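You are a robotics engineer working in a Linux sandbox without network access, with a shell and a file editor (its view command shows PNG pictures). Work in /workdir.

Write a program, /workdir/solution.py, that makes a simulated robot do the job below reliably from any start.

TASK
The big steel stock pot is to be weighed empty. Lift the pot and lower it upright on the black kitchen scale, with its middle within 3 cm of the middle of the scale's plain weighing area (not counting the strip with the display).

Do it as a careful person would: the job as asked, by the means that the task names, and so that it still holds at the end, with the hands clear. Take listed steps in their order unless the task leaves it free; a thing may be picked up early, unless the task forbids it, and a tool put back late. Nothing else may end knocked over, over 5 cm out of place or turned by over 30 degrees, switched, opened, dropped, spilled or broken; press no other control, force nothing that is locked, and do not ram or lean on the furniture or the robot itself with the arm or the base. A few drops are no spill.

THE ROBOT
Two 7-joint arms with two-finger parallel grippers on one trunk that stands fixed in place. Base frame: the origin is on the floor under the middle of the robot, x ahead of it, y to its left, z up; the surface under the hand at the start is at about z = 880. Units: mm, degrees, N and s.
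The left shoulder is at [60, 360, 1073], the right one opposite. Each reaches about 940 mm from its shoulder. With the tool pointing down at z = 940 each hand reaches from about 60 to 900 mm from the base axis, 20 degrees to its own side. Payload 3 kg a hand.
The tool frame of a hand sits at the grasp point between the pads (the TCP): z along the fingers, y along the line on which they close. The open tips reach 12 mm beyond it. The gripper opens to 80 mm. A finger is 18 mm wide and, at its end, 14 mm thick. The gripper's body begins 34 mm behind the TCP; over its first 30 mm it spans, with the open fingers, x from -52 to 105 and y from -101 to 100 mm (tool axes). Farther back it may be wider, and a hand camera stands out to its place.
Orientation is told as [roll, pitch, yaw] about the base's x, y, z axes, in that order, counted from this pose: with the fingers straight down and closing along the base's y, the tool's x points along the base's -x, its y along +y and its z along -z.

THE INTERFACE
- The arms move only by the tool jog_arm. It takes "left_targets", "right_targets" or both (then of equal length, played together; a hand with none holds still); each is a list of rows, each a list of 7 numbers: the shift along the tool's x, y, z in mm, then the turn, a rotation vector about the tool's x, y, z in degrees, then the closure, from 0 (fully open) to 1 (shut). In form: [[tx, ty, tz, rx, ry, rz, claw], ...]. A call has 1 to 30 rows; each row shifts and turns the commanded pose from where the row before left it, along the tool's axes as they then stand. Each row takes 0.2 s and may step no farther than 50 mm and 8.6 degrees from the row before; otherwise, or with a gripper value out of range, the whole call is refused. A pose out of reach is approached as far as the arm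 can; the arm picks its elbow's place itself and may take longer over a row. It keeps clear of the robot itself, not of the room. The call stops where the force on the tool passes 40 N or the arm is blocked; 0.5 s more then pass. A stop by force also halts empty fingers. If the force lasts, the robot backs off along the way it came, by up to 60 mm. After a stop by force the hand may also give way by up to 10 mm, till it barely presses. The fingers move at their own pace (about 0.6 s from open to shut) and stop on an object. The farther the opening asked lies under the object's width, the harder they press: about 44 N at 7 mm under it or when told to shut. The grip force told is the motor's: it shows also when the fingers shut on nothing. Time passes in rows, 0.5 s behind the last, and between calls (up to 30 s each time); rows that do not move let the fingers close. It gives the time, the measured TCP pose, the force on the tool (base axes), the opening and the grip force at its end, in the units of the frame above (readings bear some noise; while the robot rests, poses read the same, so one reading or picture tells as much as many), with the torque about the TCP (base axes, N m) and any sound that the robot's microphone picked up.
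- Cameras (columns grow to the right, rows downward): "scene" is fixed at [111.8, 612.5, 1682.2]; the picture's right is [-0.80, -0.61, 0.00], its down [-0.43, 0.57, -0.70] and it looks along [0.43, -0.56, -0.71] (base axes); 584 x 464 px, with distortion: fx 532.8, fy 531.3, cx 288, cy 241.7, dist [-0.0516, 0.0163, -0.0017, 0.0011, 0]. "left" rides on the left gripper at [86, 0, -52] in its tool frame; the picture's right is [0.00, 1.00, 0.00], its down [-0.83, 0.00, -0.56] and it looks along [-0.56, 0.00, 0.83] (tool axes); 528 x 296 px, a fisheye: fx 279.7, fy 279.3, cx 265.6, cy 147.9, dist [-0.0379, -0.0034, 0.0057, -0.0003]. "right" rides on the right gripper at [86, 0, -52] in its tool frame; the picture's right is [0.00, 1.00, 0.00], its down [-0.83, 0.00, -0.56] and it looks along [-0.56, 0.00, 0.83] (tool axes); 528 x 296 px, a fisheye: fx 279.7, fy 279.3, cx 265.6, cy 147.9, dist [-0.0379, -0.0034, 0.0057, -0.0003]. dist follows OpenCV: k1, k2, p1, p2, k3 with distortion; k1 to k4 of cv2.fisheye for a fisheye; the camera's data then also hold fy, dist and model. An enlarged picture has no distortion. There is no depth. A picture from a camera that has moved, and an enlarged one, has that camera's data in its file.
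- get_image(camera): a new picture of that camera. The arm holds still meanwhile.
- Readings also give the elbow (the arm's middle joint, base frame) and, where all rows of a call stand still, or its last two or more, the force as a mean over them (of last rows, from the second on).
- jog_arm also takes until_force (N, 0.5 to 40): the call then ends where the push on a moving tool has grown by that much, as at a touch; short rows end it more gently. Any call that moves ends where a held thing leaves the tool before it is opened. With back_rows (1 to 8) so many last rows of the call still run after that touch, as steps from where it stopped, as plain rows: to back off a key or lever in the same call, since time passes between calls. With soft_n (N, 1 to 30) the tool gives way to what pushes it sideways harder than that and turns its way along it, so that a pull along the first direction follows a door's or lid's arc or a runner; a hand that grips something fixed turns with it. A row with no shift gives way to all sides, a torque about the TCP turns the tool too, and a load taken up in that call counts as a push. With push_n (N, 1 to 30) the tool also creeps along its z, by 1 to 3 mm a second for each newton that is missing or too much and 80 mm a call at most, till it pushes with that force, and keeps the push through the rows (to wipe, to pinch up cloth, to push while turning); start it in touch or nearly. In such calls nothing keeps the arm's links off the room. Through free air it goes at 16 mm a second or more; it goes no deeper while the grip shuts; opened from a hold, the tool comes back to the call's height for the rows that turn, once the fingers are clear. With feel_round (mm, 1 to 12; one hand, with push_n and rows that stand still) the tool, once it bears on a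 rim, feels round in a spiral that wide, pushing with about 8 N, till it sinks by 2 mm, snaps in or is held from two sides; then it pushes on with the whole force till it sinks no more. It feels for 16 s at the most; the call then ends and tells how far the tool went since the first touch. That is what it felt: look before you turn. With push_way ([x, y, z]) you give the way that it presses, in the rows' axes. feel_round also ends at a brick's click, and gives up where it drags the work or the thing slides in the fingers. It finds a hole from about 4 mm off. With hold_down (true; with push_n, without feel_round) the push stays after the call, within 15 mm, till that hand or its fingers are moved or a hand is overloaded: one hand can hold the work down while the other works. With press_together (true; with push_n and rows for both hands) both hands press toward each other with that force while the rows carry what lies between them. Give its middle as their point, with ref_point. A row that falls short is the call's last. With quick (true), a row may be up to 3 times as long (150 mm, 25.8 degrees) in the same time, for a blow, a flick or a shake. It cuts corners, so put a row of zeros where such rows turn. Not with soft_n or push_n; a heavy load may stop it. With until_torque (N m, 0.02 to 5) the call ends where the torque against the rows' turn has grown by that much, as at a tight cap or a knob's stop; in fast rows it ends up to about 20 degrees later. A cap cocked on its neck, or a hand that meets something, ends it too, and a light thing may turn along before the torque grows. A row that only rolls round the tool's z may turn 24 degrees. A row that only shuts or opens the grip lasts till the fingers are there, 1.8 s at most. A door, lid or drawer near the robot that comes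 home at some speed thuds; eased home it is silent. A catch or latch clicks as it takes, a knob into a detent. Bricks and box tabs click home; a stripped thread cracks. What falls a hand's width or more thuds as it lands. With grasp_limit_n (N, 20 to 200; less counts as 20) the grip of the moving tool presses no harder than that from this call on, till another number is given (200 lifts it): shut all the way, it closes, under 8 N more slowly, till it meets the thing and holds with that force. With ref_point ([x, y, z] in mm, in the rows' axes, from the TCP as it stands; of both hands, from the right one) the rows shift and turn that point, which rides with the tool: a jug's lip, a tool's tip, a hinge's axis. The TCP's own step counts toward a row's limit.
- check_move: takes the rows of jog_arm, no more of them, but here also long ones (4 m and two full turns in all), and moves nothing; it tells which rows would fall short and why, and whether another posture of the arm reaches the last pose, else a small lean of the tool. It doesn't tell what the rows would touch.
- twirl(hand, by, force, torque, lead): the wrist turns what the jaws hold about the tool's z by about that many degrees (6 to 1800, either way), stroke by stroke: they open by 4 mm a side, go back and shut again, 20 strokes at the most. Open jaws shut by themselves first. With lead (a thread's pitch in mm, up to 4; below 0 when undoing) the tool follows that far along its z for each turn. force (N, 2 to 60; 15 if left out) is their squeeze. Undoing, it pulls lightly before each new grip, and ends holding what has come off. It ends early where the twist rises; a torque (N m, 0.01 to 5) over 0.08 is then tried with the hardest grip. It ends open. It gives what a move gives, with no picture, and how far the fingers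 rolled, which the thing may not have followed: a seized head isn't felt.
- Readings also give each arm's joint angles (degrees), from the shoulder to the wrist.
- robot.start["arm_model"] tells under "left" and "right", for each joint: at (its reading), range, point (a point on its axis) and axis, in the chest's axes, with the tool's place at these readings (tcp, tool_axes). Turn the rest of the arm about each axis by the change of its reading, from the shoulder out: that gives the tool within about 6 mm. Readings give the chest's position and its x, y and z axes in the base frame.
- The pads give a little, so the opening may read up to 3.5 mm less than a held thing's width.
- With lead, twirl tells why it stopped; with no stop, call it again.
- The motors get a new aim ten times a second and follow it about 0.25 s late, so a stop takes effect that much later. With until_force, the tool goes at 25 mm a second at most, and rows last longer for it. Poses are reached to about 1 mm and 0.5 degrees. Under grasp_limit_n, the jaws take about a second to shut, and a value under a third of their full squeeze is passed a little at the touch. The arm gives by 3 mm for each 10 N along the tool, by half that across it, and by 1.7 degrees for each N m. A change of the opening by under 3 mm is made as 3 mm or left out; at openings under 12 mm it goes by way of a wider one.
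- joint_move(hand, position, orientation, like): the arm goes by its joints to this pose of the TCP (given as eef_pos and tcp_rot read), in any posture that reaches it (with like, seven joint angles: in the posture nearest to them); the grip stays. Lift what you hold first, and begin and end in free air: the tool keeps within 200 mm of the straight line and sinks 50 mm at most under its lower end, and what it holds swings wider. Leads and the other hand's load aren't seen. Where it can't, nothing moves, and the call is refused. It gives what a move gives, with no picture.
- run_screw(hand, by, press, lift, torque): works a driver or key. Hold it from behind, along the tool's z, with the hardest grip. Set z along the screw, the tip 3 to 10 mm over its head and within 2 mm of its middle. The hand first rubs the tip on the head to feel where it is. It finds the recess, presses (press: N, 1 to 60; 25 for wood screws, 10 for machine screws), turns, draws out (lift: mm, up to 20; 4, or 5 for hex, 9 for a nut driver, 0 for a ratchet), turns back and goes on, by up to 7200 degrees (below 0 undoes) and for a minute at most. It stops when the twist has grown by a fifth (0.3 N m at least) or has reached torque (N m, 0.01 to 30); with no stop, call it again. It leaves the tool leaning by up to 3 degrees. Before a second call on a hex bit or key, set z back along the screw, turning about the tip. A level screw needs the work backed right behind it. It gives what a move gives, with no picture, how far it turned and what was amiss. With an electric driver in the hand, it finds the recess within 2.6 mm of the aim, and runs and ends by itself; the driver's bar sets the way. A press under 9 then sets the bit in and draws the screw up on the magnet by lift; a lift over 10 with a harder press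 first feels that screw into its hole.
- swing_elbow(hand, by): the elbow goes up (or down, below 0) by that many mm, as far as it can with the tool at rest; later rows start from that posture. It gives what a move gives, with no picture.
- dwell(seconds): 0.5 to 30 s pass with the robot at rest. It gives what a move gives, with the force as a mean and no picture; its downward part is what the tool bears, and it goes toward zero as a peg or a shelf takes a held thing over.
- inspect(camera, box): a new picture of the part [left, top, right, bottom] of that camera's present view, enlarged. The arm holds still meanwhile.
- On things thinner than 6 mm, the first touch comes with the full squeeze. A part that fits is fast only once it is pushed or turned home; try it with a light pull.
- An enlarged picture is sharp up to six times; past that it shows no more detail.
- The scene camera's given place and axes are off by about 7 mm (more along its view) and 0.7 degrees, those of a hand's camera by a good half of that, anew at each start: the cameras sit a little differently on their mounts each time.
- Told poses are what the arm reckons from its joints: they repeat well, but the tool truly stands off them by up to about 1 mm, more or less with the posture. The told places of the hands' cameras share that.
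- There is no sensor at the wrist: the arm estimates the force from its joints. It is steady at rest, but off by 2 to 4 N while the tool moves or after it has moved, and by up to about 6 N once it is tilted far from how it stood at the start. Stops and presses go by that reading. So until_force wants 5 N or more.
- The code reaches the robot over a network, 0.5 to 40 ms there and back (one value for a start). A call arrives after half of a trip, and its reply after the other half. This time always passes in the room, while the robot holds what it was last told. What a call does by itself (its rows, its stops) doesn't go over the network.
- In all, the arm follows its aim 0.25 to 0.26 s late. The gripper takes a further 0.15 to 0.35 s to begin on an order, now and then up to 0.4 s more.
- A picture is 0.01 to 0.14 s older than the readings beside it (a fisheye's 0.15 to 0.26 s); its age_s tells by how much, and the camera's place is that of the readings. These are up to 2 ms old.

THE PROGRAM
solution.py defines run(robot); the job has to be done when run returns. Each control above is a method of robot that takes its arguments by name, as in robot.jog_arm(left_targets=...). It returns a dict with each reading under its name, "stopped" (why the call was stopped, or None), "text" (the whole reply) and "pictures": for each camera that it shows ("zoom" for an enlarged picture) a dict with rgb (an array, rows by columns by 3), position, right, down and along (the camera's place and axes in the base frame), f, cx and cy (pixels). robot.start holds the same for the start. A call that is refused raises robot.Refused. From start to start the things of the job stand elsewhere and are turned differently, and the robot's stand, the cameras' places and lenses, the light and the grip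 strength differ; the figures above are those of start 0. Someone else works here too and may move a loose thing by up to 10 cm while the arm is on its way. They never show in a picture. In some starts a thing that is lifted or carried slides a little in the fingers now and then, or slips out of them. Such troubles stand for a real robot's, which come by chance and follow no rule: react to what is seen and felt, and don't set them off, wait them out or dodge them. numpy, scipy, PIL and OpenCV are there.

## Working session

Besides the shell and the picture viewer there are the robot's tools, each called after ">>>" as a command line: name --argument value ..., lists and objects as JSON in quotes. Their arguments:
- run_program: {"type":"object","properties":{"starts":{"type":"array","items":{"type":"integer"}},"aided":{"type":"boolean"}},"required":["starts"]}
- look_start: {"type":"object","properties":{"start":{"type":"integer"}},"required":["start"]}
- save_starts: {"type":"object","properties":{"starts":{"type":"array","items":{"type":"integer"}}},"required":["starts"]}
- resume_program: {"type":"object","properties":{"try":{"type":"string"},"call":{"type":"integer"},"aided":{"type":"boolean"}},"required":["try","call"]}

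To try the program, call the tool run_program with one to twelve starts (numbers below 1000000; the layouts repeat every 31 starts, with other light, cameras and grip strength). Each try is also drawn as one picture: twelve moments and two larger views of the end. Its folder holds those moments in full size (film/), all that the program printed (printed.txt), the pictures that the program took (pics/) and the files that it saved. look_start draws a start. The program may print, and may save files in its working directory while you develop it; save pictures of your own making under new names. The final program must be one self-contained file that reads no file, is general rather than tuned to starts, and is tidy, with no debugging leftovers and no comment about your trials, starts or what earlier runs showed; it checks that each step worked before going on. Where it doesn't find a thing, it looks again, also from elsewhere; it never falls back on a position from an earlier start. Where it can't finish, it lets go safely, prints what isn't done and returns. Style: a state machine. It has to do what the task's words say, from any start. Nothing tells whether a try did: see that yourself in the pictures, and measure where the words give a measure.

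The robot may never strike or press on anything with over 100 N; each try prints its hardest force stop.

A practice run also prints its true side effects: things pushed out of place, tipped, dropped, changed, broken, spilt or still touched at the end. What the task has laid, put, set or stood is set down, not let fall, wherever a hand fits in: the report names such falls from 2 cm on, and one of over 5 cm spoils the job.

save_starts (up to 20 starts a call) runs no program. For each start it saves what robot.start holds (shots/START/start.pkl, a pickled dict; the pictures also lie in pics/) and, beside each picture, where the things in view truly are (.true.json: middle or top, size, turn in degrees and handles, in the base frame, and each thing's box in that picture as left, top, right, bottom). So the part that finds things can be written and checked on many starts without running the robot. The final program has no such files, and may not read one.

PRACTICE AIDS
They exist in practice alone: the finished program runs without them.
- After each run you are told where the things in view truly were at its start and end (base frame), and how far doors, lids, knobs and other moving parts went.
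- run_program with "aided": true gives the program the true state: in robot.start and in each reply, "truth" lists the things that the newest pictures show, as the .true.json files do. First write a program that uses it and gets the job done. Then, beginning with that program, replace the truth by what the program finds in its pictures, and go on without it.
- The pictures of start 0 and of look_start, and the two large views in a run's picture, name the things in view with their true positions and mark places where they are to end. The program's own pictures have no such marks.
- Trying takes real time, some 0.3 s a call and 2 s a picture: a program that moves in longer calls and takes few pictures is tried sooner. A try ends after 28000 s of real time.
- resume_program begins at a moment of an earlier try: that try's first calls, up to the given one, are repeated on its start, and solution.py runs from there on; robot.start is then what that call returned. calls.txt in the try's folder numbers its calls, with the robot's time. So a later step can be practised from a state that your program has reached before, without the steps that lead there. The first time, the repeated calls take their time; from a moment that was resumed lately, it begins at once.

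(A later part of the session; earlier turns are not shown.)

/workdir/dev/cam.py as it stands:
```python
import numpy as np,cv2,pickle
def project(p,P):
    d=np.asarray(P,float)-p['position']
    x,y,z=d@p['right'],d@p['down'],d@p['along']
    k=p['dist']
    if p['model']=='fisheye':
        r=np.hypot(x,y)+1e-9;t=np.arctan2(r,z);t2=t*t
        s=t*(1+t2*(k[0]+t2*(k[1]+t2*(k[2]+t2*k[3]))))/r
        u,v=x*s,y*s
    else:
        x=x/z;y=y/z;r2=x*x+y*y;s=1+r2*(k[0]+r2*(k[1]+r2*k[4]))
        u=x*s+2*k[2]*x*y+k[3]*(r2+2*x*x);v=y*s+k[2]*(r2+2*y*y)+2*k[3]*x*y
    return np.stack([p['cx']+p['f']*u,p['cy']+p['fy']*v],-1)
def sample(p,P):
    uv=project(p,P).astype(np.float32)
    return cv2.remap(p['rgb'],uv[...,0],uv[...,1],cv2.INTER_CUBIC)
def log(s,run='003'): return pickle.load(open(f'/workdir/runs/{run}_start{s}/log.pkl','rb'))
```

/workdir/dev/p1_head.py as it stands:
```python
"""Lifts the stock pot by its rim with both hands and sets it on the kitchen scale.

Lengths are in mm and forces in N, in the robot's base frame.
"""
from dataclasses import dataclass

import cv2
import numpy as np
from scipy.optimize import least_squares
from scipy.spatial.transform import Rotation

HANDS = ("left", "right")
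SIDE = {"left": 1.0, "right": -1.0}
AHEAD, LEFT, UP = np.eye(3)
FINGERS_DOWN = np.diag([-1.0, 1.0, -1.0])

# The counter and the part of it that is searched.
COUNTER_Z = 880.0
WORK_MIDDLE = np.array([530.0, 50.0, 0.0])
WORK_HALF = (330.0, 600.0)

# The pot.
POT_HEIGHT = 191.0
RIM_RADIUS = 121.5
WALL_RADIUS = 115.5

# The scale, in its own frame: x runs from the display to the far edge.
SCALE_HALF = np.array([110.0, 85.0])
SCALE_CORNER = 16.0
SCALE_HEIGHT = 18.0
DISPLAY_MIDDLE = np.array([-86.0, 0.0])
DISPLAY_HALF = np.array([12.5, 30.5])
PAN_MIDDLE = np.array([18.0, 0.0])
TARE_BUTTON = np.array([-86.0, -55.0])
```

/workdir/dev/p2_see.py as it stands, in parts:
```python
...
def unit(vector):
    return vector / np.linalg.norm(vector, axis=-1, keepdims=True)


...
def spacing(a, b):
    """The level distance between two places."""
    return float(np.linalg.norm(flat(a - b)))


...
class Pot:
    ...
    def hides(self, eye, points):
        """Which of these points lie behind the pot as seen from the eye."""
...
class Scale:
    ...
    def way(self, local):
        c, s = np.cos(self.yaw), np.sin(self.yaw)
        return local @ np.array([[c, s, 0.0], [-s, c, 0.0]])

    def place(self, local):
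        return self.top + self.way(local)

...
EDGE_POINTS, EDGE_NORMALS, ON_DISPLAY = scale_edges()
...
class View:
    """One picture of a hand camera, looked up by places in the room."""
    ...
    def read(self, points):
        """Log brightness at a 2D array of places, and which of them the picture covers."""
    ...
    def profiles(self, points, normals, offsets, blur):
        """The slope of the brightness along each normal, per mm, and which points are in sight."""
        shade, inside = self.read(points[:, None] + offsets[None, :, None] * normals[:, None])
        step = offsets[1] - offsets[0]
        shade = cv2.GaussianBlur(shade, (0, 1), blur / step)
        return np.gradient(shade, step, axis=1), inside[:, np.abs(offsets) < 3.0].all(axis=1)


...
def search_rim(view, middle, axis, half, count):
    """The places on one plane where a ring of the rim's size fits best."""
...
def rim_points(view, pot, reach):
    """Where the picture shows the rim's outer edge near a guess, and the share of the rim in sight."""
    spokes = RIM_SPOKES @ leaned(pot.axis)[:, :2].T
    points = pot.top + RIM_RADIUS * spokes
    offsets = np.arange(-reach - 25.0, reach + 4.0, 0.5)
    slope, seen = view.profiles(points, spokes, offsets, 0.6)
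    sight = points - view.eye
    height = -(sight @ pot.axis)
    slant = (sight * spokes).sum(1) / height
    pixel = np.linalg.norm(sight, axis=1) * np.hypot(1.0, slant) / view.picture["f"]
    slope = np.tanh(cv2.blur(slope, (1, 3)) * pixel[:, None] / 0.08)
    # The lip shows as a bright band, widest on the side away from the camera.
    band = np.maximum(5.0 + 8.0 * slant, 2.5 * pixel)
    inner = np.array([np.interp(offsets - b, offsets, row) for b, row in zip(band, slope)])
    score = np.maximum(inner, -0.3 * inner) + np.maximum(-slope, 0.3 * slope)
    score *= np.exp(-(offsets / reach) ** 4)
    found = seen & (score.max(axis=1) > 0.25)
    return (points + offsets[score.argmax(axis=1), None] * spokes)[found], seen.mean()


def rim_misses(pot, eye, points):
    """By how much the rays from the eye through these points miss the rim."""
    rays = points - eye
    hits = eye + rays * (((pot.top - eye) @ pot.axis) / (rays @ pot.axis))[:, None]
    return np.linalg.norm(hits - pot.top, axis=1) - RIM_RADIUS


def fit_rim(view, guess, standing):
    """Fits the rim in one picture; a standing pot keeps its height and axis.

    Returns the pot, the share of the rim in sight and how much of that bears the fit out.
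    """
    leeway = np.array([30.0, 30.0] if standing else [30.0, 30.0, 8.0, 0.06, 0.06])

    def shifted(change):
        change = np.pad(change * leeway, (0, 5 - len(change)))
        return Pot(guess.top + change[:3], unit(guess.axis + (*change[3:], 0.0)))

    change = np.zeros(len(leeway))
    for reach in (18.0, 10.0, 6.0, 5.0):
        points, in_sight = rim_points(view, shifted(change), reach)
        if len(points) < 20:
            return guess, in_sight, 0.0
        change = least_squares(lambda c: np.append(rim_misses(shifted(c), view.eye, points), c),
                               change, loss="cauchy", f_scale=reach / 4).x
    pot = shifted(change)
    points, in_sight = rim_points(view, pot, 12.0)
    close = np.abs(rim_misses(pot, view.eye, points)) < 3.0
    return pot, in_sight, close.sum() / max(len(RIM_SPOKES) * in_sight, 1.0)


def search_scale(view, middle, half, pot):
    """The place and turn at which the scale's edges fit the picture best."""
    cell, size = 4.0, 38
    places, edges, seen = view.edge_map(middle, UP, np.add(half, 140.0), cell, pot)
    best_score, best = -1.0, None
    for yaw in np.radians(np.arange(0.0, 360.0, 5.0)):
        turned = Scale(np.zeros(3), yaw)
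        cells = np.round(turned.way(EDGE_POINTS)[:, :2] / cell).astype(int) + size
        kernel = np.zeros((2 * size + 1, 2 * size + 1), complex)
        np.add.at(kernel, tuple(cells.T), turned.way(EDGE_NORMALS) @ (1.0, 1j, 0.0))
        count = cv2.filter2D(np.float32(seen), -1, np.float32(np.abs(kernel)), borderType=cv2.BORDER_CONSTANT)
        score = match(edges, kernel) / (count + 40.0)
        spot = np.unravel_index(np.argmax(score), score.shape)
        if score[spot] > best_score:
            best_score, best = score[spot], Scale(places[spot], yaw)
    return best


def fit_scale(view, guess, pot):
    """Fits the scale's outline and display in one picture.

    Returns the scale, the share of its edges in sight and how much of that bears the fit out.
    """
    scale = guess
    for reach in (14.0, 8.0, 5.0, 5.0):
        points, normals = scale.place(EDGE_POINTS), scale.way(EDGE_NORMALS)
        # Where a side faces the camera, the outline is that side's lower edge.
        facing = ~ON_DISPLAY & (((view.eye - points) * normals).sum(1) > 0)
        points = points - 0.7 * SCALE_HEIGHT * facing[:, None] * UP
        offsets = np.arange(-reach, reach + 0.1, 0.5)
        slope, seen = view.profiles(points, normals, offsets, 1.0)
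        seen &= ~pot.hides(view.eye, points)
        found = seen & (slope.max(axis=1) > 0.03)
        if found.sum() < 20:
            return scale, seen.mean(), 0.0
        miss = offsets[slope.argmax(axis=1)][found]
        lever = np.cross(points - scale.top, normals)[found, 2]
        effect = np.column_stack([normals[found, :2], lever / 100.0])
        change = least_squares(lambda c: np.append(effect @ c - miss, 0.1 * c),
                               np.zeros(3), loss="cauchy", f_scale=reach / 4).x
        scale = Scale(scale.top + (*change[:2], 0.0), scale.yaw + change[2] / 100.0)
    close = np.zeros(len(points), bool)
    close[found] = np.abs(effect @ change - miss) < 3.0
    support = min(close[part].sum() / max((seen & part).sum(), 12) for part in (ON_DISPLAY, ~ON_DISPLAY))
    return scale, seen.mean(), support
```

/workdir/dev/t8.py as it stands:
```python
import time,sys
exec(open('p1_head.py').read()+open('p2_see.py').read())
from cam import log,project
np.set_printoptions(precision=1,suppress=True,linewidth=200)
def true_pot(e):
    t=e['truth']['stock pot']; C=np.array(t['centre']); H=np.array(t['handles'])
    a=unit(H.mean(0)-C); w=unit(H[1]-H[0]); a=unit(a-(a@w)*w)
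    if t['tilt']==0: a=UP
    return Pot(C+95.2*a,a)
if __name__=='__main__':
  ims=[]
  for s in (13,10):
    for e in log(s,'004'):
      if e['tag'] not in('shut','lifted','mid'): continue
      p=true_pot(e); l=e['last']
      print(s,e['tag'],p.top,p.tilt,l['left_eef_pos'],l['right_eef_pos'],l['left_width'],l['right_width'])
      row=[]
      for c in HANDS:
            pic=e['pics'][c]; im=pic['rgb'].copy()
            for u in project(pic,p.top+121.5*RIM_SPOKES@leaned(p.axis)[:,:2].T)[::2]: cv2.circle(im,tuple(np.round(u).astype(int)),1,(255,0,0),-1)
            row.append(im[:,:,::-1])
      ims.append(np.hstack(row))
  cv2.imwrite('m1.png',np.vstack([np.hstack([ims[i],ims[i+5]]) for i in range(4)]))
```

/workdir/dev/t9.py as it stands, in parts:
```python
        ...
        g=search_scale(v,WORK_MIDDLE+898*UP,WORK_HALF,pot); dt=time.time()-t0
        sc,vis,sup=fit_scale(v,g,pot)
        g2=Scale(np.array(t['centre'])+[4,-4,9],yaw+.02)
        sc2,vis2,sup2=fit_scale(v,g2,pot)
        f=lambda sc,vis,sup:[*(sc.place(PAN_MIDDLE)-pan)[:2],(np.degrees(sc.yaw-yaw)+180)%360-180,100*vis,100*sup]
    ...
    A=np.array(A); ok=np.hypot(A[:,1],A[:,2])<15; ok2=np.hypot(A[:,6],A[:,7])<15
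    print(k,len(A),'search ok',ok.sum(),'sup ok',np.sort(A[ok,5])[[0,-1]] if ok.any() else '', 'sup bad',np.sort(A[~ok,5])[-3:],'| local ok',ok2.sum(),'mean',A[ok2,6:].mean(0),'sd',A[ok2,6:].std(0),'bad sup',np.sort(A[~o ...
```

View /workdir/dev/m1.png

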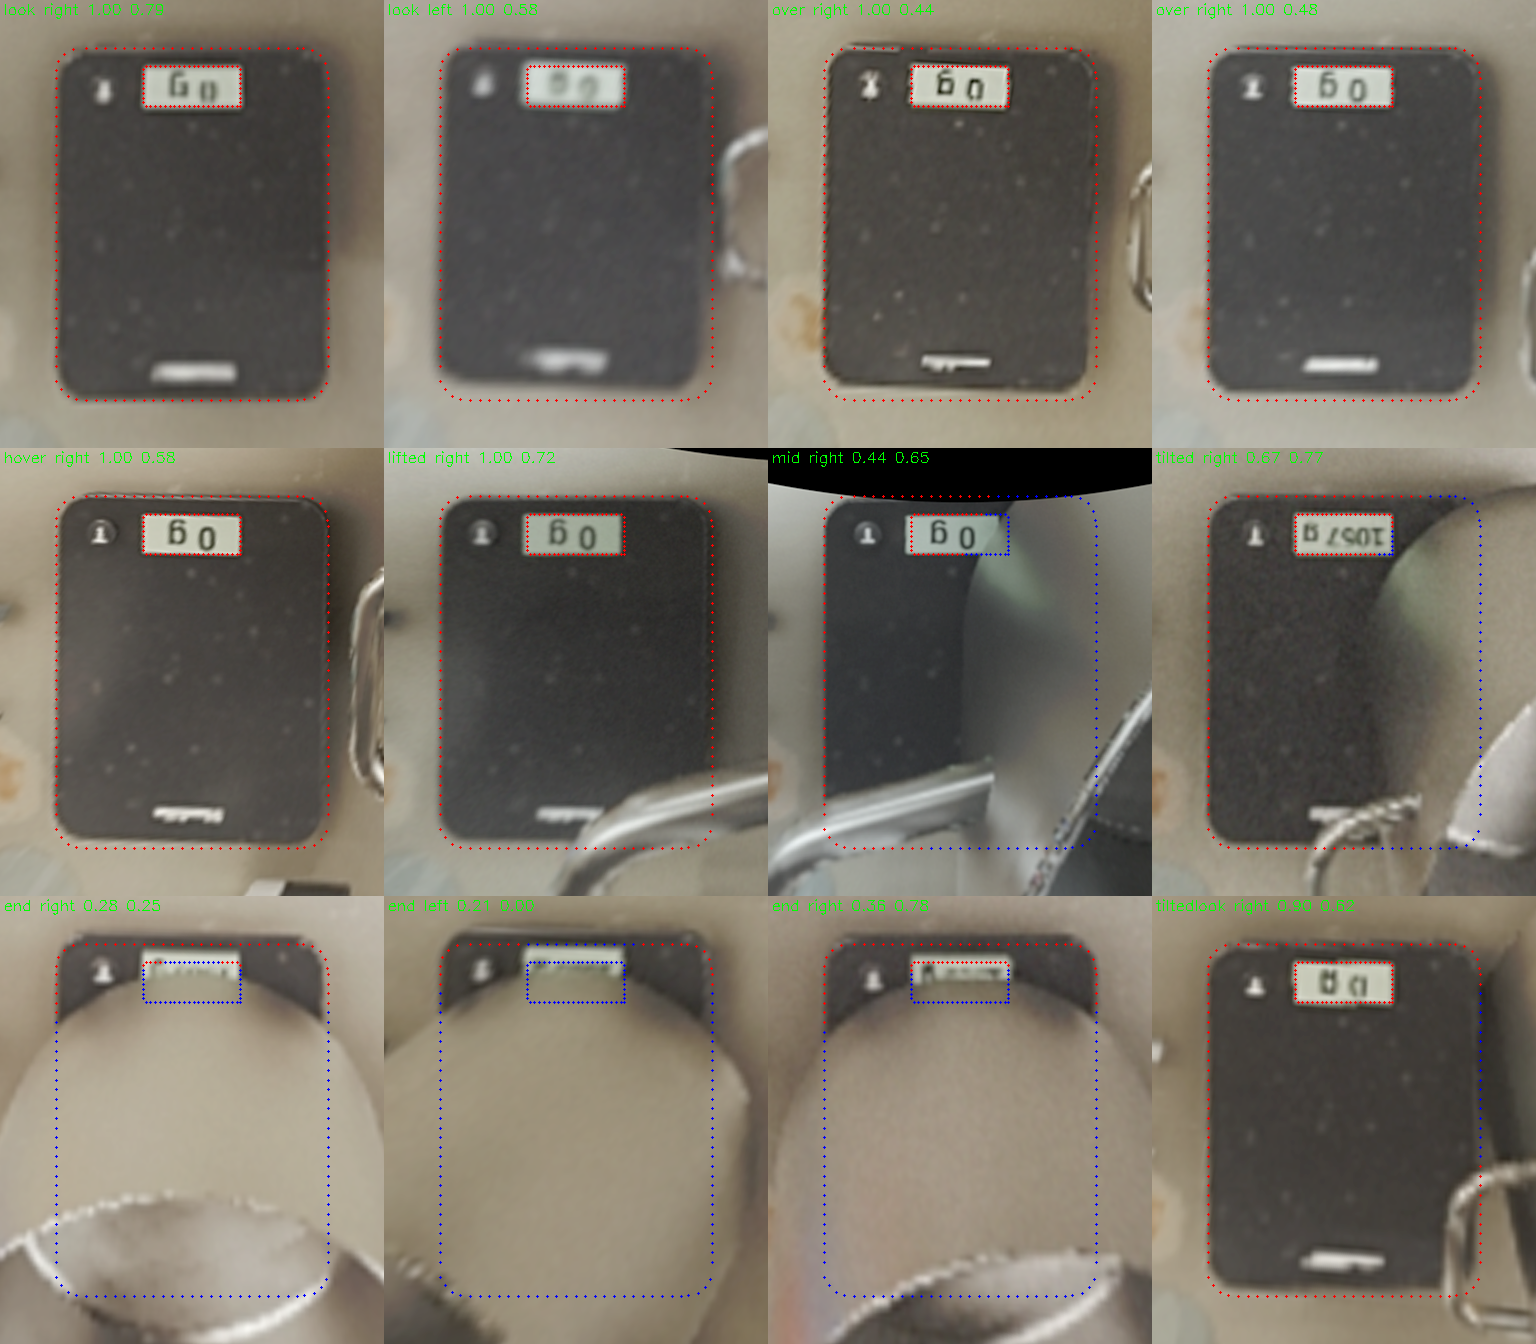

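```bash
cd /workdir/dev; cat > t11.py <<'E'
import time,sys
exec(open('p1_head.py').read()+open('p2_see.py').read())
from cam import log,project,sample
from t8 import true_pot
np.set_printoptions(precision=1,suppress=True,linewidth=200)
# measure edge offsets relative to the true pose, per side; regress on slant
rows=[]
for s in [3,6,10,13,14,15,16,17,18,19]:
  for e in log(s,'004'):
    if e['tag'] not in('look','over','hover','lifted'): continue
    t=e['truth']['kitchen scale']; yaw=np.radians(t['yaw']+90); pot=true_pot(e); sc=Scale(np.array(t['centre'])+[0,0,9],yaw)
    for c in HANDS:
        if c=='left' and e['tag']!='look': continue
        v=View(e['pics'][c]); P=sc.place(EDGE_POINTS); N=sc.way(EDGE_NORMALS); off=np.arange(-16,16.1,.5)
        sl,seen=v.profiles(P,N,off,1.); seen&=~pot.hides(v.eye,P); m=off[sl.argmax(1)]
        slant=((v.eye-P)*N).sum(1)/(v.eye[2]-898)
        r=[]
        for d in (False,True):
          for n in([1,0],[-1,0],[0,1],[0,-1]):
            k=seen&(ON_DISPLAY==d)&(EDGE_NORMALS@n>.999)
            r+= [np.median(m[k]) if k.sum()>3 else np.nan, slant[k].mean() if k.any() else np.nan]
        rows.append(r)
A=np.array(rows); M=A[:,0::2]; S=A[:,1::2]
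print('mean offset far,near,left,right | display near,far,right,left',np.nanmedian(M,0)); print('slant',np.nanmean(S,0))
dx=(M[:,4]-M[:,5])/2; dy=(M[:,6]-M[:,7])/2
print('display size err',np.nanmedian(M[:,4]+M[:,5]),np.nanmedian(M[:,6]+M[:,7]),'shift',np.nanmedian(dx),np.nanmedian(dy))
for name,y,x in [('far',M[:,0]-dx,S[:,0]),('near',M[:,1]+dx,S[:,1]),('left',M[:,2]-dy,S[:,2]),('right',M[:,3]+dy,S[:,3])]:
    k=np.isfinite(y); o=np.argsort(x[k]); 
    print(name,[(round(float(np.mean(x[k][g])),2),round(float(np.median(y[k][g])),1)) for g in np.array_split(o,5)])
E
python t11.py
```

```text
mean offset far,near,left,right | display near,far,right,left [-4.  -1.8  2.  -1.5 -1.  -1.2 -1.  -0.5]
slant [-1.1  0.5  0.2 -0.7 -0.5  0.6  0.6 -0.4]
display size err -1.75 -1.125 shift -0.375 -0.25
far [(-1.47, -8.5), (-1.18, -3.2), (-1.03, -4.1), (-0.97, -5.1), (-0.96, -3.1)]
near [(0.21, -2.5), (0.46, -0.8), (0.52, 0.1), (0.56, -1.6), (0.71, -3.1)]
left [(-0.17, -1.5), (0.19, -0.5), (0.29, -2.0), (0.38, 9.4), (0.5, 6.1)]
right [(-1.13, -3.5), (-0.96, -3.0), (-0.75, -2.0), (-0.58, -2.6), (-0.15, -1.8)]
```

```bash
cd /workdir/dev; python - <<'E'
s=open('p1_head.py').read()
s=s.replace("np.array([110.0, 85.0])","np.array([107.5, 83.5])").replace("SCALE_CORNER = 16.0","SCALE_CORNER = 15.0").replace("np.array([12.5, 30.5])","np.array([12.0, 30.0])")
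open('p1_head.py','w').write(s)
s=open('p2_see.py').read()
i=s.index('def fit_scale')
s=s[:i]+'''def fit_scale(view, guess, pot):
    """Fits the scale's outline and display in one picture."""
    scale = guess
    for reach in (14.0, 8.0, 5.0, 5.0):
        points, normals = scale.place(EDGE_POINTS), scale.way(EDGE_NORMALS)
        offsets = np.arange(-reach, reach + 0.1, 0.5)
        slope, seen = view.profiles(points, normals, offsets, 1.0)
        found = seen & ~pot.hides(view.eye, points) & (slope.max(axis=1) > 0.03)
        if found.sum() < 20:
            break
        miss = offsets[slope.argmax(axis=1)][found]
        lever = np.cross(points - scale.top, normals)[found, 2]
        effect = np.column_stack([normals[found, :2], lever / 100.0])
        change = least_squares(lambda c: np.append(effect @ c - miss, 0.1 * c),
                               np.zeros(3), loss="cauchy", f_scale=reach / 4).x
        scale = Scale(scale.top + (*change[:2], 0.0), scale.yaw + change[2] / 100.0)
    return scale


def scale_likeness(view, scale, pot):
    """How clearly the picture shows a bright display in a dark top on a lighter ground, from 0 to 1."""
    points, normals = scale.place(EDGE_POINTS), scale.way(EDGE_NORMALS)
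    pairs = points[:, None] + np.array([-4.0, 4.0])[:, None] * normals[:, None]
    shade, seen = view.read(pairs)
    seen = seen.all(axis=1) & ~pot.hides(view.eye, points)
    clear = seen & (shade[:, 1] - shade[:, 0] > np.where(ON_DISPLAY, 0.45, 0.12))
    return min(clear[part].sum() / max((seen & part).sum(), 15) for part in (ON_DISPLAY, ~ON_DISPLAY))
'''
open('p2_see.py','w').write(s)
s=open('t9.py').read()
s=s.replace("sc,vis,sup=fit_scale(v,g,pot)","sc=fit_scale(v,g,pot); sup=scale_likeness(v,sc,pot); vis=VIS(v,sc,pot)").replace("sc2,vis2,sup2=fit_scale(v,g2,pot)","sc2=fit_scale(v,g2,pot); sup2=scale_likeness(v,sc2,pot); vis2=VIS(v,sc2,pot)")
s=s.replace("S4=","VIS=lambda v,sc,pot:(v.read(sc.place(EDGE_POINTS)[None])[1][0]&~pot.hides(v.eye,sc.place(EDGE_POINTS))).mean()\nS4=")
s=s.replace("np.sort(A[ok,5])[[0,-1]]","np.sort(A[ok,5])[:4]")
open('t9.py','w').write(s)
E
python t9.py 2>&1 | grep -v Warn
```

```text
0.974585771560669
('look', 'left') 22 search ok 22 sup ok [58. 67. 74. 74.] sup bad [] | local ok 22 mean [-3. -1.  0. 96. 81.] sd [5. 6. 0. 7. 8.] bad sup []
('look', 'right') 22 search ok 21 sup ok [60. 60. 63. 86.] sup bad [93.] | local ok 22 mean [ -3.  -2.  -0. 100.  88.] sd [ 5.  3.  0.  0. 21.] bad sup []
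('over', 'left') 10 search ok 10 sup ok [ 0. 13. 50. 82.] sup bad [] | local ok 9 mean [-1. -1.  0. 61. 73.] sd [ 2.  7.  1. 15. 36.] bad sup [47.]
('over', 'right') 10 search ok 10 sup ok [75. 83. 84. 85.] sup bad [] | local ok 10 mean [ -1.   1.   0. 100.  88.] sd [6. 3. 1. 0. 5.] bad sup []
('hover', 'left') 12 search ok 0 sup ok  sup bad [31. 38. 49.] | local ok 12 mean [ 4. -4.  1.  2.  0.] sd [0. 0. 0. 5. 0.] bad sup []
('hover', 'right') 12 search ok 12 sup ok [52. 60. 65. 74.] sup bad [] | local ok 12 mean [ -0.   3.   1. 100.  73.] sd [4. 4. 1. 0. 9.] bad sup []
('shut', 'left') 10 search ok 0 sup ok  sup bad [ 0. 44. 47.] | local ok 10 mean [ 4. -4.  1.  0.  0.] sd [0. 0. 0. 0. 0.] bad sup []
('shut', 'right') 10 search ok 9 sup ok [52. 69. 73. 73.] sup bad [0.] | local ok 10 mean [  0.   4.   0. 100.  69.] sd [ 4.  5.  1.  0. 11.] bad sup []
('lifted', 'left') 10 search ok 0 sup ok  sup bad [35. 42. 51.] | local ok 10 mean [ 4. -4.  1.  0.  0.] sd [0. 0. 0. 0. 0.] bad sup []
('lifted', 'right') 10 search ok 10 sup ok [49. 58. 66. 69.] sup bad [] | local ok 10 mean [  1.   3.   1. 100.  71.] sd [ 3.  4.  0.  0. 10.] bad sup []
('mid', 'left') 30 search ok 0 sup ok  sup bad [37. 39. 51.] | local ok 30 mean [ 4. -4.  1.  0.  0.] sd [0. 0. 0. 0. 0.] bad sup []
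('mid', 'right') 30 search ok 28 sup ok [ 0. 60. 63. 67.] sup bad [ 8. 23.] | local ok 30 mean [ 1.  1.  0. 74. 72.] sd [ 3.  3.  1. 25. 25.] bad sup []
('dropped', 'left') 10 search ok 0 sup ok  sup bad [ 0. 29. 48.] | local ok 10 mean [ 4. -4.  1.  0.  0.] sd [0. 1. 0. 0. 0.] bad sup []
('dropped', 'right') 10 search ok 7 sup ok [ 0. 76. 87. 89.] sup bad [ 0. 30. 80.] | local ok 10 mean [ 2.  0.  0. 46. 53.] sd [ 4.  3.  0. 22. 44.] bad sup []
('tilted', 'left') 10 search ok 9 sup ok [92. 92. 94. 98.] sup bad [0.] | local ok 10 mean [-0. -1.  1. 47. 88.] sd [ 2.  7.  1. 18. 29.] bad sup []
('tilted', 'right') 10 search ok 10 sup ok [13. 93. 93. 94.] sup bad [] | local ok 10 mean [-0. -1.  0. 71. 87.] sd [ 4.  3.  0. 15. 25.] bad sup []
('tiltedlook', 'left') 10 search ok 9 sup ok [89. 92. 93. 94.] sup bad [35.] | local ok 10 mean [-0. -2.  0. 59. 87.] sd [ 3.  6.  0. 19. 29.] bad sup []
('tiltedlook', 'right') 10 search ok 10 sup ok [40. 68. 79. 87.] sup bad [] | local ok 10 mean [ 0. -2.  0. 75. 76.] sd [ 5.  3.  0. 16. 28.] bad sup []
('above', 'left') 12 search ok 0 sup ok  sup bad [ 4. 12. 30.] | local ok 12 mean [ 4. -4.  1.  0.  0.] sd [0. 0. 0. 0. 0.] bad sup []
('above', 'right') 12 search ok 1 sup ok [68.] sup bad [23. 30. 30.] | local ok 12 mean [ 4. -3.  1.  6.  6.] sd [ 1.  1.  0. 21. 19.] bad sup []
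('end', 'left') 12 search ok 10 sup ok [ 0. 13. 33. 93.] sup bad [ 0. 35.] | local ok 12 mean [-2.  3.  2. 29. 61.] sd [ 5.  4.  1. 11. 45.] bad sup []
('end', 'right') 12 search ok 11 sup ok [20. 47. 70. 96.] sup bad [97.] | local ok 12 mean [-3. -1.  1. 37. 77.] sd [ 4.  4.  2. 15. 34.] bad sup []
```

```bash
cd /workdir/dev; cat > t10.py <<'E'
import time,sys
exec(open('p1_head.py').read()+open('p2_see.py').read())
from cam import log,project,sample
from t8 import true_pot
ims=[]
for run,S in (('004',[3,6,10,13,14,15,16,17,18,19]),('003',range(1,13))):
  for s in S:
    for e in log(s,run):
      if e['tag'] not in('look','end','tiltedlook','tilted','over') or (run=='003' and e['tag']=='over'): continue
      for c in HANDS:
        pot=true_pot(e); t=e['truth']['kitchen scale']; yaw=np.radians(t['yaw']+90)
        v=View(e['pics'][c]); sc=fit_scale(v,Scale(np.array(t['centre'])+[4,-4,9],yaw+.02),pot); sup=scale_likeness(v,sc,pot)
        if sup>.6: continue
        K=1.1; a=np.arange(-140,140,1/K); b=np.arange(-120,120,1/K)
        P=sc.place(np.stack(np.meshgrid(a,b,indexing='ij'),-1)); im=sample(e['pics'][c],P).copy()
        im=(255*(im/255)**.7).astype(np.uint8)
        hid=pot.hides(v.eye,sc.place(EDGE_POINTS))
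        for p,h in zip(EDGE_POINTS,hid): cv2.circle(im,(int((p[1]+120)*K),int((p[0]+140)*K)),1,(0,0,255) if h else (255,0,0),-1)
        cv2.putText(im,f'{s} {e["tag"]} {c} {sup:.2f}',(3,14),0,.5,(0,255,0)); ims.append(im[:,:,::-1])
print(len(ims))
while len(ims)%6: ims.append(ims[0]*0)
cv2.imwrite('m1.png',np.vstack([np.hstack(ims[i:i+6]) for i in range(0,len(ims),6)]))
E
python t10.py
```

```text
21
```

View /workdir/dev/m1.png

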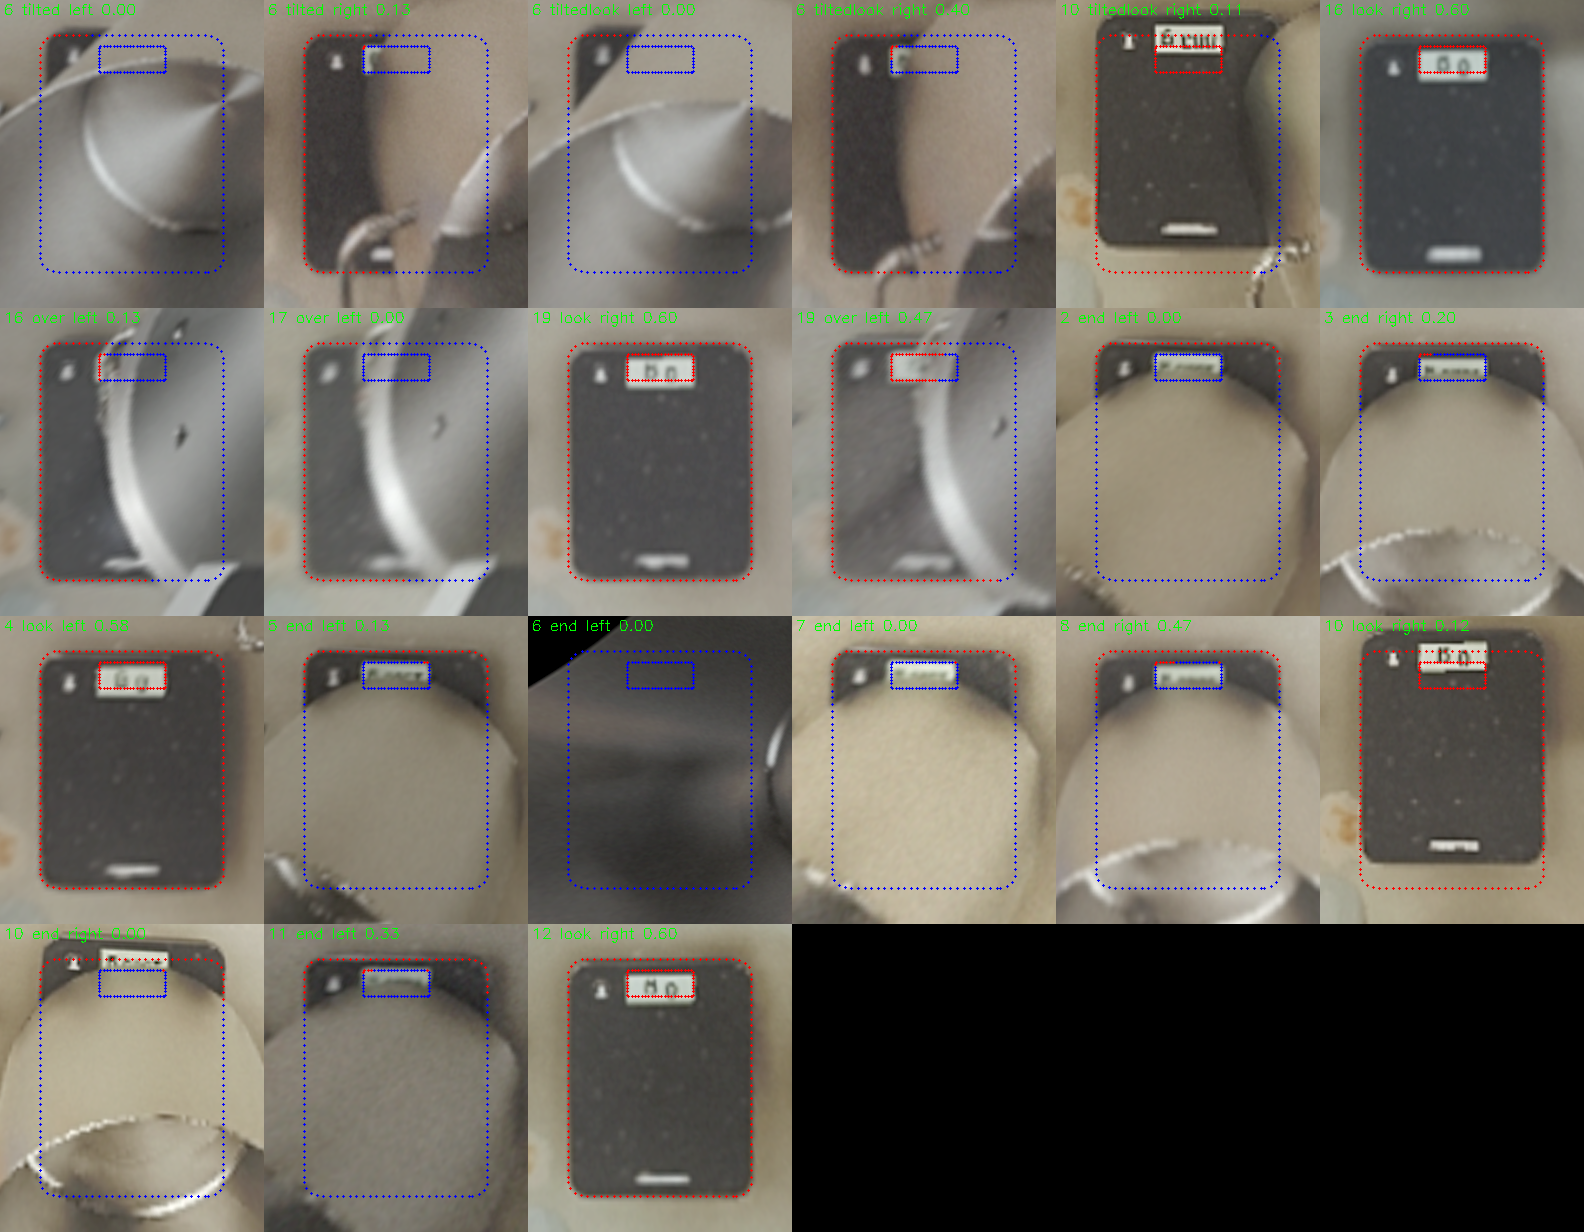

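```bash
cd /workdir/dev; cat > t12.py <<'E'
import time,sys
exec(open('p1_head.py').read()+open('p2_see.py').read())
from cam import log,project,sample
from t8 import true_pot
np.set_printoptions(precision=1,suppress=True,linewidth=200)
def pose(l,h): return np.array(l[h+'_eef_pos']),Rotation.from_euler('xyz',l[h+'_tcp_rot'],degrees=True).as_matrix()@FINGERS_DOWN
DEPTHS=np.arange(-22,38.1,.5)
def trace(view,tcp,R,side,out):
    a=np.radians(np.arange(A0,A1,1.))
    r=RIM_RADIUS-2
    loc=np.column_stack([r*np.sin(a),side*(r*np.cos(a)-WALL_RADIUS+out),0*a])
    P=tcp+loc@R.T
    sh,ins=view.read(P[:,None]-DEPTHS[None,:,None]*R[:,2])
    sl=np.abs(np.gradient(cv2.GaussianBlur(sh,(0,1),1.0),.5,axis=1))
    sl=np.tanh(sl/SAT)*ins
    sc=sl.sum(0)/(ins.sum(0)+8)
    return cv2.GaussianBlur(sc[None],(0,1),BL/.5)[0]
def ev(verbose):
  E=[]
  for run,S in(('004',[3,6,10,13,14,15,16,17,18,19]),):
   for s in S:
    L=log(s,run); ref=[e for e in L if e['tag']=='shut'][0]
    for h in HANDS:
        v=View(ref['pics'][h]); tcp,R=pose(ref['last'],h); outs=np.arange(-12,12.1,1.5)
        T=np.array([trace(v,tcp,R,SIDE[h],o) for o in outs]); T[:,DEPTHS<12]=0
        i,j=np.unravel_index(T.argmax(),T.shape); line=f'{s} {h[0]} out {outs[i]} d {DEPTHS[j]} sc {T.max():.2f}:'
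        for e in L:
            if e['tag'] not in('lifted','mid'): continue
            if e['last'][h+'_width']<2: continue
            tcp,R=pose(e['last'],h); p=true_pot(e); w=unit(np.cross(p.axis,AHEAD))*SIDE[h]
            true=24-((p.top+115.5*w-tcp)@p.axis)
            t=trace(View(e['pics'][h]),tcp,R,SIDE[h],outs[i]); m=DEPTHS[j]-DEPTHS[t.argmax()]
            line+=f' {true:.0f}/{m:.0f}({t.max():.2f})'; E.append(m-true)
        if verbose: print(line)
  E=np.array(E); return E.mean(),E.std(),np.abs(E).max()
A0,A1,SAT,BL=10,55,.15,1.5
print(ev(1))
base=dict(A0=10,A1=55,SAT=.15,BL=1.5)
for ch in [dict(A0=20),dict(A0=5),dict(A1=45),dict(A1=70),dict(SAT=.05),dict(SAT=.4),dict(BL=.7),dict(BL=3)]:
    globals().update(base);globals().update(ch);print(ch,np.array(ev(0)))
E
python t12.py
```

```text
3 l out 4.5 d 24.0 sc 0.56: 0/-1(0.59) 0/-0(0.59) 0/-0(0.58) 0/-1(0.57)
3 r out 1.5 d 24.0 sc 0.60: 0/0(0.61) -0/-0(0.61) 0/-0(0.59) 0/-0(0.59)
6 l out -4.5 d 23.0 sc 0.56: 0/0(0.57) 0/0(0.59) 8/8(0.59) 12/10(0.56)
6 r out 0.0 d 26.0 sc 0.59: 0/-0(0.58) 18/14(0.55) 17/13(0.55) 16/13(0.55)
10 l out -1.5 d 24.0 sc 0.58: 17/15(0.60) 13/12(0.58) 12/12(0.56) 12/12(0.55)
10 r out -7.5 d 14.5 sc 0.62: -1/0(0.62) 0/-0(0.63) -0/-0(0.63) -0/-0(0.63)
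13 l out -4.5 d 26.0 sc 0.58: 22/22(0.58) 22/24(0.57) 21/23(0.57) 22/21(0.57)
13 r out 3.0 d 23.5 sc 0.59: 32/25(0.45) 32/25(0.46) 32/26(0.48) 33/24(0.50)
14 l out 0.0 d 24.5 sc 0.56: -0/0(0.57) -1/0(0.57) -1/-1(0.56) -0/0(0.59)
14 r out 0.0 d 23.0 sc 0.60: 1/0(0.60) 18/14(0.59) 17/14(0.59) 14/14(0.56)
15 l out -1.5 d 26.0 sc 0.57: 0/0(0.57) 0/0(0.58) 1/0(0.58) 1/0(0.58)
15 r out 6.0 d 26.0 sc 0.57: 1/-0(0.54) 1/-0(0.57) 0/-1(0.58) 1/-1(0.58)
16 l out 0.0 d 18.5 sc 0.57: -1/-0(0.54) -0/0(0.57) -1/-0(0.57) -0/0(0.58)
16 r out 4.5 d 20.5 sc 0.59: -1/-0(0.59) -0/0(0.62) -1/0(0.60) -1/0(0.55)
17 l out 6.0 d 25.0 sc 0.57: 0/0(0.59) 0/0(0.60) 1/0(0.61) 1/0(0.60)
17 r out -1.5 d 24.5 sc 0.58: -0/0(0.58) -1/0(0.59) -0/-0(0.57) -1/0(0.55)
18 l out -6.0 d 18.0 sc 0.59: -0/-0(0.60) 0/0(0.61) -0/-2(0.59) -0/-2(0.57)
18 r out 0.0 d 23.0 sc 0.61: -1/-0(0.60) 0/-0(0.60) 0/-0(0.58) 0/-0(0.59)
19 l out -1.5 d 26.5 sc 0.54: 0/0(0.54) 1/0(0.56) 1/0(0.58) 0/0(0.59)
19 r out 4.5 d 26.0 sc 0.55: 0/0(0.54) 0/-0(0.55) 0/-0(0.53) 0/-0(0.52)
(np.float64(-0.7638851363655057), np.float64(1.840670104181106), np.float64(8.557810113809822))
{'A0': 20} [-0.4  1.5  5.1]
{'A0': 5} [-0.8  1.9  8.6]
{'A1': 45} [-0.4  1.2  4.2]
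{'A1': 70} [-0.8  1.8  8.6]
{'SAT': 0.05} [-0.4  1.2  4.2]
{'SAT': 0.4} [-0.7  1.7  7.6]
{'BL': 0.7} [-0.8  2.   9.1]
{'BL': 3} [-0.1  1.3  5.5]
```

```bash
cd /workdir/dev; cat > t13.py <<'E'
import time,sys
exec(open('p1_head.py').read()+open('p2_see.py').read())
from cam import log,project
np.set_printoptions(precision=0,suppress=True,linewidth=200)
S4=[3,6,10,13,14,15,16,17,18,19]
rng=np.random.default_rng(0)
for run,S in (('004',S4),('003',range(1,13))):
  for s in S:
    for e in log(s,run):
      if e['tag']!='hover': continue
      C=np.array(e['truth']['stock pot']['centre'])+[0,0,95]
      hand=(np.array(e['last']['left_eef_pos'])+e['last']['right_eef_pos'])/2; hand[2]=1071
      out=f'{run} {s} off {(C-hand)[:2]}'
      for c in HANDS:
        v=View(e['pics'][c])
        p,vis,sup=fit_rim(v,Pot(hand,UP),True)
        g=search_rim(v,hand,UP,(120,120),1)[0]
        q,vis2,sup2=fit_rim(v,g,True)
        out+=f' | {c[0]} {sup:.2f} {(p.top-C)[:2]} S {(g.top-C)[:2]} {(q.top-C)[:2]} {sup2:.2f}'
      print(out)
E
python t13.py
```

```text
004 3 off [-0. -0.] | l 0.67 [-10.   2.] S [89. 59.] [79. 53.] 0.50 | r 0.73 [5. 1.] S [-1.  8.] [5. 1.] 0.73
004 6 off [-0.  0.] | l 0.62 [-2. -4.] S [74. 40.] [71. 45.] 0.49 | r 0.63 [14.  4.] S [-13.  38.] [-10.  44.] 0.43
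004 10 off [51. 27.] | l 0.23 [-47. -33.] S [44. 32.] [44. 33.] 0.49 | r 0.41 [-53. -22.] S [-16.   8.] [-8.  4.] 0.91
004 10 off [0. 0.] | l 0.50 [10. -5.] S [-17.   1.] [-12.  -1.] 0.47 | r 0.80 [-8.  4.] S [-14.  10.] [-8.  4.] 0.77
004 13 off [-0.  0.] | l 0.78 [5. 0.] S [-4. -2.] [5. 0.] 0.77 | r 0.84 [-3. -1.] S [-10.   4.] [-3. -1.] 0.88
004 14 off [ 0. -0.] | l 0.68 [-4. -3.] S [73. 41.] [69. 47.] 0.50 | r 0.80 [0. 2.] S [-2.  5.] [0. 2.] 0.79
004 15 off [-0.  0.] | l 0.56 [11. -0.] S [-13.   1.] [-7.  5.] 0.45 | r 0.86 [ 2. -4.] S [-16.  37.] [-11.  37.] 0.40
004 16 off [-0. -0.] | l 0.67 [1. 3.] S [83. 59.] [82. 62.] 0.47 | r 0.58 [-7.  0.] S [-31.  14.] [-30.  15.] 0.41
004 17 off [0. 0.] | l 0.86 [-1.  3.] S [82. 58.] [83. 61.] 0.47 | r 0.66 [9. 1.] S [10.  1.] [9. 1.] 0.63
004 18 off [-0.  0.] | l 0.53 [ 4. -4.] S [77. 31.] [75. 27.] 0.40 | r 0.85 [ 3. -2.] S [2. 1.] [ 3. -2.] 0.86
004 19 off [-10.  77.] | l 0.22 [  4. -85.] S [-6. -4.] [1. 3.] 0.77 | r 0.22 [  1. -66.] S [-9. -7.] [-9. -6.] 0.67
004 19 off [0. 0.] | l 0.32 [15. -4.] S [-8. -5.] [ 2. -1.] 0.69 | r 0.56 [-12.  -4.] S [-17.   1.] [-13.  -6.] 0.61
003 1 off [ 1. -0.] | l 0.47 [ 7. -1.] S [73. 38.] [72. 40.] 0.40 | r 0.58 [-10.  -1.] S [-11.   2.] [-10.  -1.] 0.59
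003 2 off [ 1. -1.] | l 0.78 [ 3. -4.] S [-2. -7.] [ 3. -4.] 0.78 | r 0.61 [13. -1.] S [-17.  -4.] [-12.  -0.] 0.35
003 3 off [-0. -0.] | l 0.55 [8. 4.] S [89. 62.] [90. 68.] 0.46 | r 0.73 [3. 1.] S [-1.  5.] [3. 1.] 0.77
003 4 off [0. 0.] | l 0.82 [-7.  0.] S [-5. -2.] [-7.  0.] 0.82 | r 0.48 [16.  5.] S [-11.   4.] [-2. -2.] 0.71
003 5 off [ 1. -0.] | l 0.66 [3. 3.] S [-11.  -1.] [2. 3.] 0.70 | r 0.80 [ 1. -2.] S [-2.  2.] [ 1. -2.] 0.80
003 6 off [ 1. -1.] | l 0.55 [-4. -4.] S [-9. -7.] [-5. -4.] 0.56 | r 0.58 [13.  4.] S [  54. -190.] [  61. -185.] 0.40
003 7 off [ 1. -0.] | l 0.73 [ 3. -4.] S [ 1. -4.] [ 3. -4.] 0.74 | r 0.58 [11.  0.] S [-17.   2.] [-15.   6.] 0.57
003 8 off [ -7. -62.] | l 0.25 [10. 74.] S [-10.  -3.] [ 6. -4.] 0.78 | r 0.43 [-6. 68.] S [14.  3.] [12.  4.] 0.77
003 8 off [-1. -1.] | l 0.49 [ 9. -4.] S [-16.  -1.] [-11.  -0.] 0.41 | r 0.86 [7. 3.] S [2. 8.] [7. 3.] 0.92
003 9 off [ 0. -0.] | l 0.69 [7. 0.] S [ 4. -1.] [7. 0.] 0.69 | r 0.49 [14.  4.] S [-14.   2.] [-5. -1.] 0.63
003 10 off [-0. -1.] | l 0.44 [10. -2.] S [74. 36.] [73. 38.] 0.44 | r 0.64 [-9.  3.] S [-10.   9.] [-9.  3.] 0.66
003 11 off [-84. -55.] | l 0.21 [86. 66.] S [10. -7.] [10. -4.] 0.86 | r 0.32 [95. 47.] S [-14.  -4.] [3. 2.] 0.92
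003 11 off [-0. -0.] | l 0.45 [12. -4.] S [56. 65.] [59. 63.] 0.44 | r 0.71 [3. 3.] S [-16.  32.] [-2. 34.] 0.44
003 12 off [-75. -16.] | l 0.31 [72. 19.] S [-5.  6.] [13.  1.] 0.59 | r 0.44 [80. 12.] S [-17.  -9.] [-1. -2.] 0.99
003 12 off [-0.  0.] | l 0.68 [4. 2.] S [-4. -2.] [4. 2.] 0.67 | r 0.71 [-1. -1.] S [-4.  4.] [-1. -1.] 0.73
```

```bash
cd /workdir/dev; python - <<'E'
s=open('p2_see.py').read()
i=s.index('def fit_rim'); j=s.index('def search_scale')
s=s[:i]+'''def fit_rim(view, guess, lean=0.06):
    """Fits the rim in one picture, letting its axis stray by about lean (radians).

    Returns the pot and the share of the rim in sight that bears the fit out.
    """
    leeway = np.array([30.0, 30.0, ZL, lean, lean])

    def shifted(change):
        change = change * leeway
        return Pot(guess.top + change[:3], unit(guess.axis + (*change[3:], 0.0)))

    change = np.zeros(len(leeway))
    for reach in (18.0, 10.0, 6.0, 5.0):
        points, _ = rim_points(view, shifted(change), reach)
        if len(points) < 20:
            return guess, 0.0
        change = least_squares(lambda c: np.append(rim_misses(shifted(c), view.eye, points), c),
                               change, loss="cauchy", f_scale=reach / 4).x
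    pot = shifted(change)
    points, in_sight = rim_points(view, pot, 12.0)
    close = np.abs(rim_misses(pot, view.eye, points)) < 3.0
    return pot, close.sum() / max(in_sight, 50)


'''+s[j:]
s=s.replace("spokes)[found], seen.mean()","spokes)[found], seen.sum()").replace("and the share of the rim in sight.","and how many spokes are in sight.")
open('p2_see.py','w').write(s)
E
cat > t13.py <<'E'
import time,sys
exec(open('p1_head.py').read()+open('p2_see.py').read())
from cam import log,project
np.set_printoptions(precision=0,suppress=True,linewidth=200)
S4=[3,6,10,13,14,15,16,17,18,19]
rng=np.random.default_rng(0)
for ZL in (8.,):
 for run,S in (('004',S4),('003',range(1,13))):
  for s in S:
    for e in log(s,run):
      if e['tag']!='hover': continue
      C=np.array(e['truth']['stock pot']['centre'])+[0,0,95]
      hand=(np.array(e['last']['left_eef_pos'])+e['last']['right_eef_pos'])/2; hand[2]=1071
      out=f'{run} {s} off {(C-hand)[:2]}'
      for c in HANDS:
        v=View(e['pics'][c])
        p,sup=fit_rim(v,Pot(hand,UP),.001)
        out+=f' | {c[0]} {sup:.2f} {(p.top-C)}'
      print(out)
E
python t13.py
```

```text
004 3 off [-0. -0.] | l 0.78 [ 2. -0. -5.] | r 0.84 [-2. -0.  2.]
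004 6 off [-0.  0.] | l 0.87 [ 5. -5. -3.] | r 0.78 [-1.  1.  5.]
004 10 off [51. 27.] | l 0.40 [-88. -25.  15.] | r 0.56 [-77. -21.   9.]
004 10 off [0. 0.] | l 0.85 [-2. -2.  5.] | r 0.85 [-9.  4. -0.]
004 13 off [-0.  0.] | l 0.80 [ 5.  0. -0.] | r 0.86 [-3. -1. -0.]
004 14 off [ 0. -0.] | l 0.83 [-1. -4. -2.] | r 0.83 [-3.  1.  1.]
004 15 off [-0.  0.] | l 0.82 [-0.  1.  5.] | r 0.83 [ 1. -4.  0.]
004 16 off [-0. -0.] | l 0.81 [-4.  4.  3.] | r 0.66 [-4.  1. -1.]
004 17 off [0. 0.] | l 0.90 [-1.  4.  0.] | r 0.75 [ 1. -1.  4.]
004 18 off [-0.  0.] | l 0.86 [-7. -2.  5.] | r 0.81 [ 0. -2.  1.]
004 19 off [-10.  77.] | l 0.27 [ 18. -83.  -6.] | r 0.33 [-31. -65.  13.]
004 19 off [0. 0.] | l 0.90 [-4. -2.  8.] | r 0.66 [ 1. -1. -3.]
003 1 off [ 1. -0.] | l 0.60 [-9.  1.  6.] | r 0.75 [-2.  0. -3.]
003 2 off [ 1. -1.] | l 0.83 [ 1. -4.  1.] | r 0.70 [ 0. -3.  4.]
003 3 off [-0. -0.] | l 0.61 [-33.  -3.  16.] | r 0.73 [0. 0. 1.]
003 4 off [0. 0.] | l 0.82 [-10.   0.   2.] | r 0.76 [-10.  -0.   9.]
003 5 off [ 1. -0.] | l 0.67 [0. 3. 1.] | r 0.74 [-2. -3.  1.]
003 6 off [ 1. -1.] | l 0.75 [ 4. -6. -4.] | r 0.73 [-2.  1.  5.]
003 7 off [ 1. -0.] | l 0.85 [ 5. -4. -1.] | r 0.73 [-6. -2.  6.]
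003 8 off [ -7. -62.] | l 0.43 [-11.  74.   8.] | r 0.48 [-11.  67.   2.]
003 8 off [-1. -1.] | l 0.72 [-7. -2.  6.] | r 0.90 [6. 3. 0.]
003 9 off [ 0. -0.] | l 0.77 [1. 1. 3.] | r 0.80 [-8.  0.  8.]
003 10 off [-0. -1.] | l 0.64 [-5. -1.  5.] | r 0.69 [-7.  4. -1.]
003 11 off [-84. -55.] | l 0.44 [32. 65. 19.] | r 0.40 [41. 37. 15.]
003 11 off [-0. -0.] | l 0.67 [ 2. -2.  4.] | r 0.68 [-3.  2.  2.]
003 12 off [-75. -16.] | l 0.35 [64. 21.  2.] | r 0.41 [82. 12. -1.]
003 12 off [-0.  0.] | l 0.62 [1. 2. 1.] | r 0.74 [-5. -1.  2.]
```

```bash
cd /workdir/dev; sed -i 's/30.0, 30.0, ZL, lean/30.0, 30.0, 8.0, lean/' p2_see.py; cat > t14.py <<'E'
import time,sys
exec(open('p1_head.py').read()+open('p2_see.py').read())
from cam import log,project
np.set_printoptions(precision=1,suppress=True,linewidth=200)
S4=[3,6,10,13,14,15,16,17,18,19]
rng=np.random.default_rng(0)
D=[]
for s in S4:
    e=[e for e in log(s,'004') if e['tag']=='hover'][-1]
    D.append(([View(e['pics'][c]) for c in HANDS],np.array(e['truth']['stock pot']['centre'])+[0,0,95]))
for d in (4,8,12,16,20,25,30,40,60):
    A=[]
    for V,C in D:
      for a in rng.uniform(0,7,6):
        g=Pot(C+[d*np.cos(a),d*np.sin(a),0],UP); F=[fit_rim(v,g,.001) for v in V]
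        m=np.mean([f[0].top for f in F],0)
        A.append([min(f[1] for f in F),spacing(m,g.top),spacing(F[0][0].top,F[1][0].top),spacing(m,C)])
    A=np.array(A); ok=(A[:,0]>.55)&(A[:,2]<20)
    print(d,'good',ok.mean().round(2),'err max',A[ok,3].max().round(1) if ok.any() else '', 'near<10',(ok&(A[:,1]<10)).mean().round(2),'err',A[ok,3].mean().round(1) if ok.any() else '')
E
python t14.py
```

```text
4 good 1.0 err max 8.1 near<10 0.98 err 2.8
8 good 1.0 err max 9.0 near<10 0.77 err 3.1
12 good 0.92 err max 9.5 near<10 0.1 err 3.2
16 good 0.68 err max 8.5 near<10 0.0 err 3.9
20 good 0.52 err max 17.2 near<10 0.02 err 4.5
25 good 0.22 err max 20.6 near<10 0.0 err 6.1
30 good 0.1 err max 29.4 near<10 0.0 err 9.0
40 good 0.0 err max  near<10 0.0 err 
60 good 0.0 err max  near<10 0.0 err 
```

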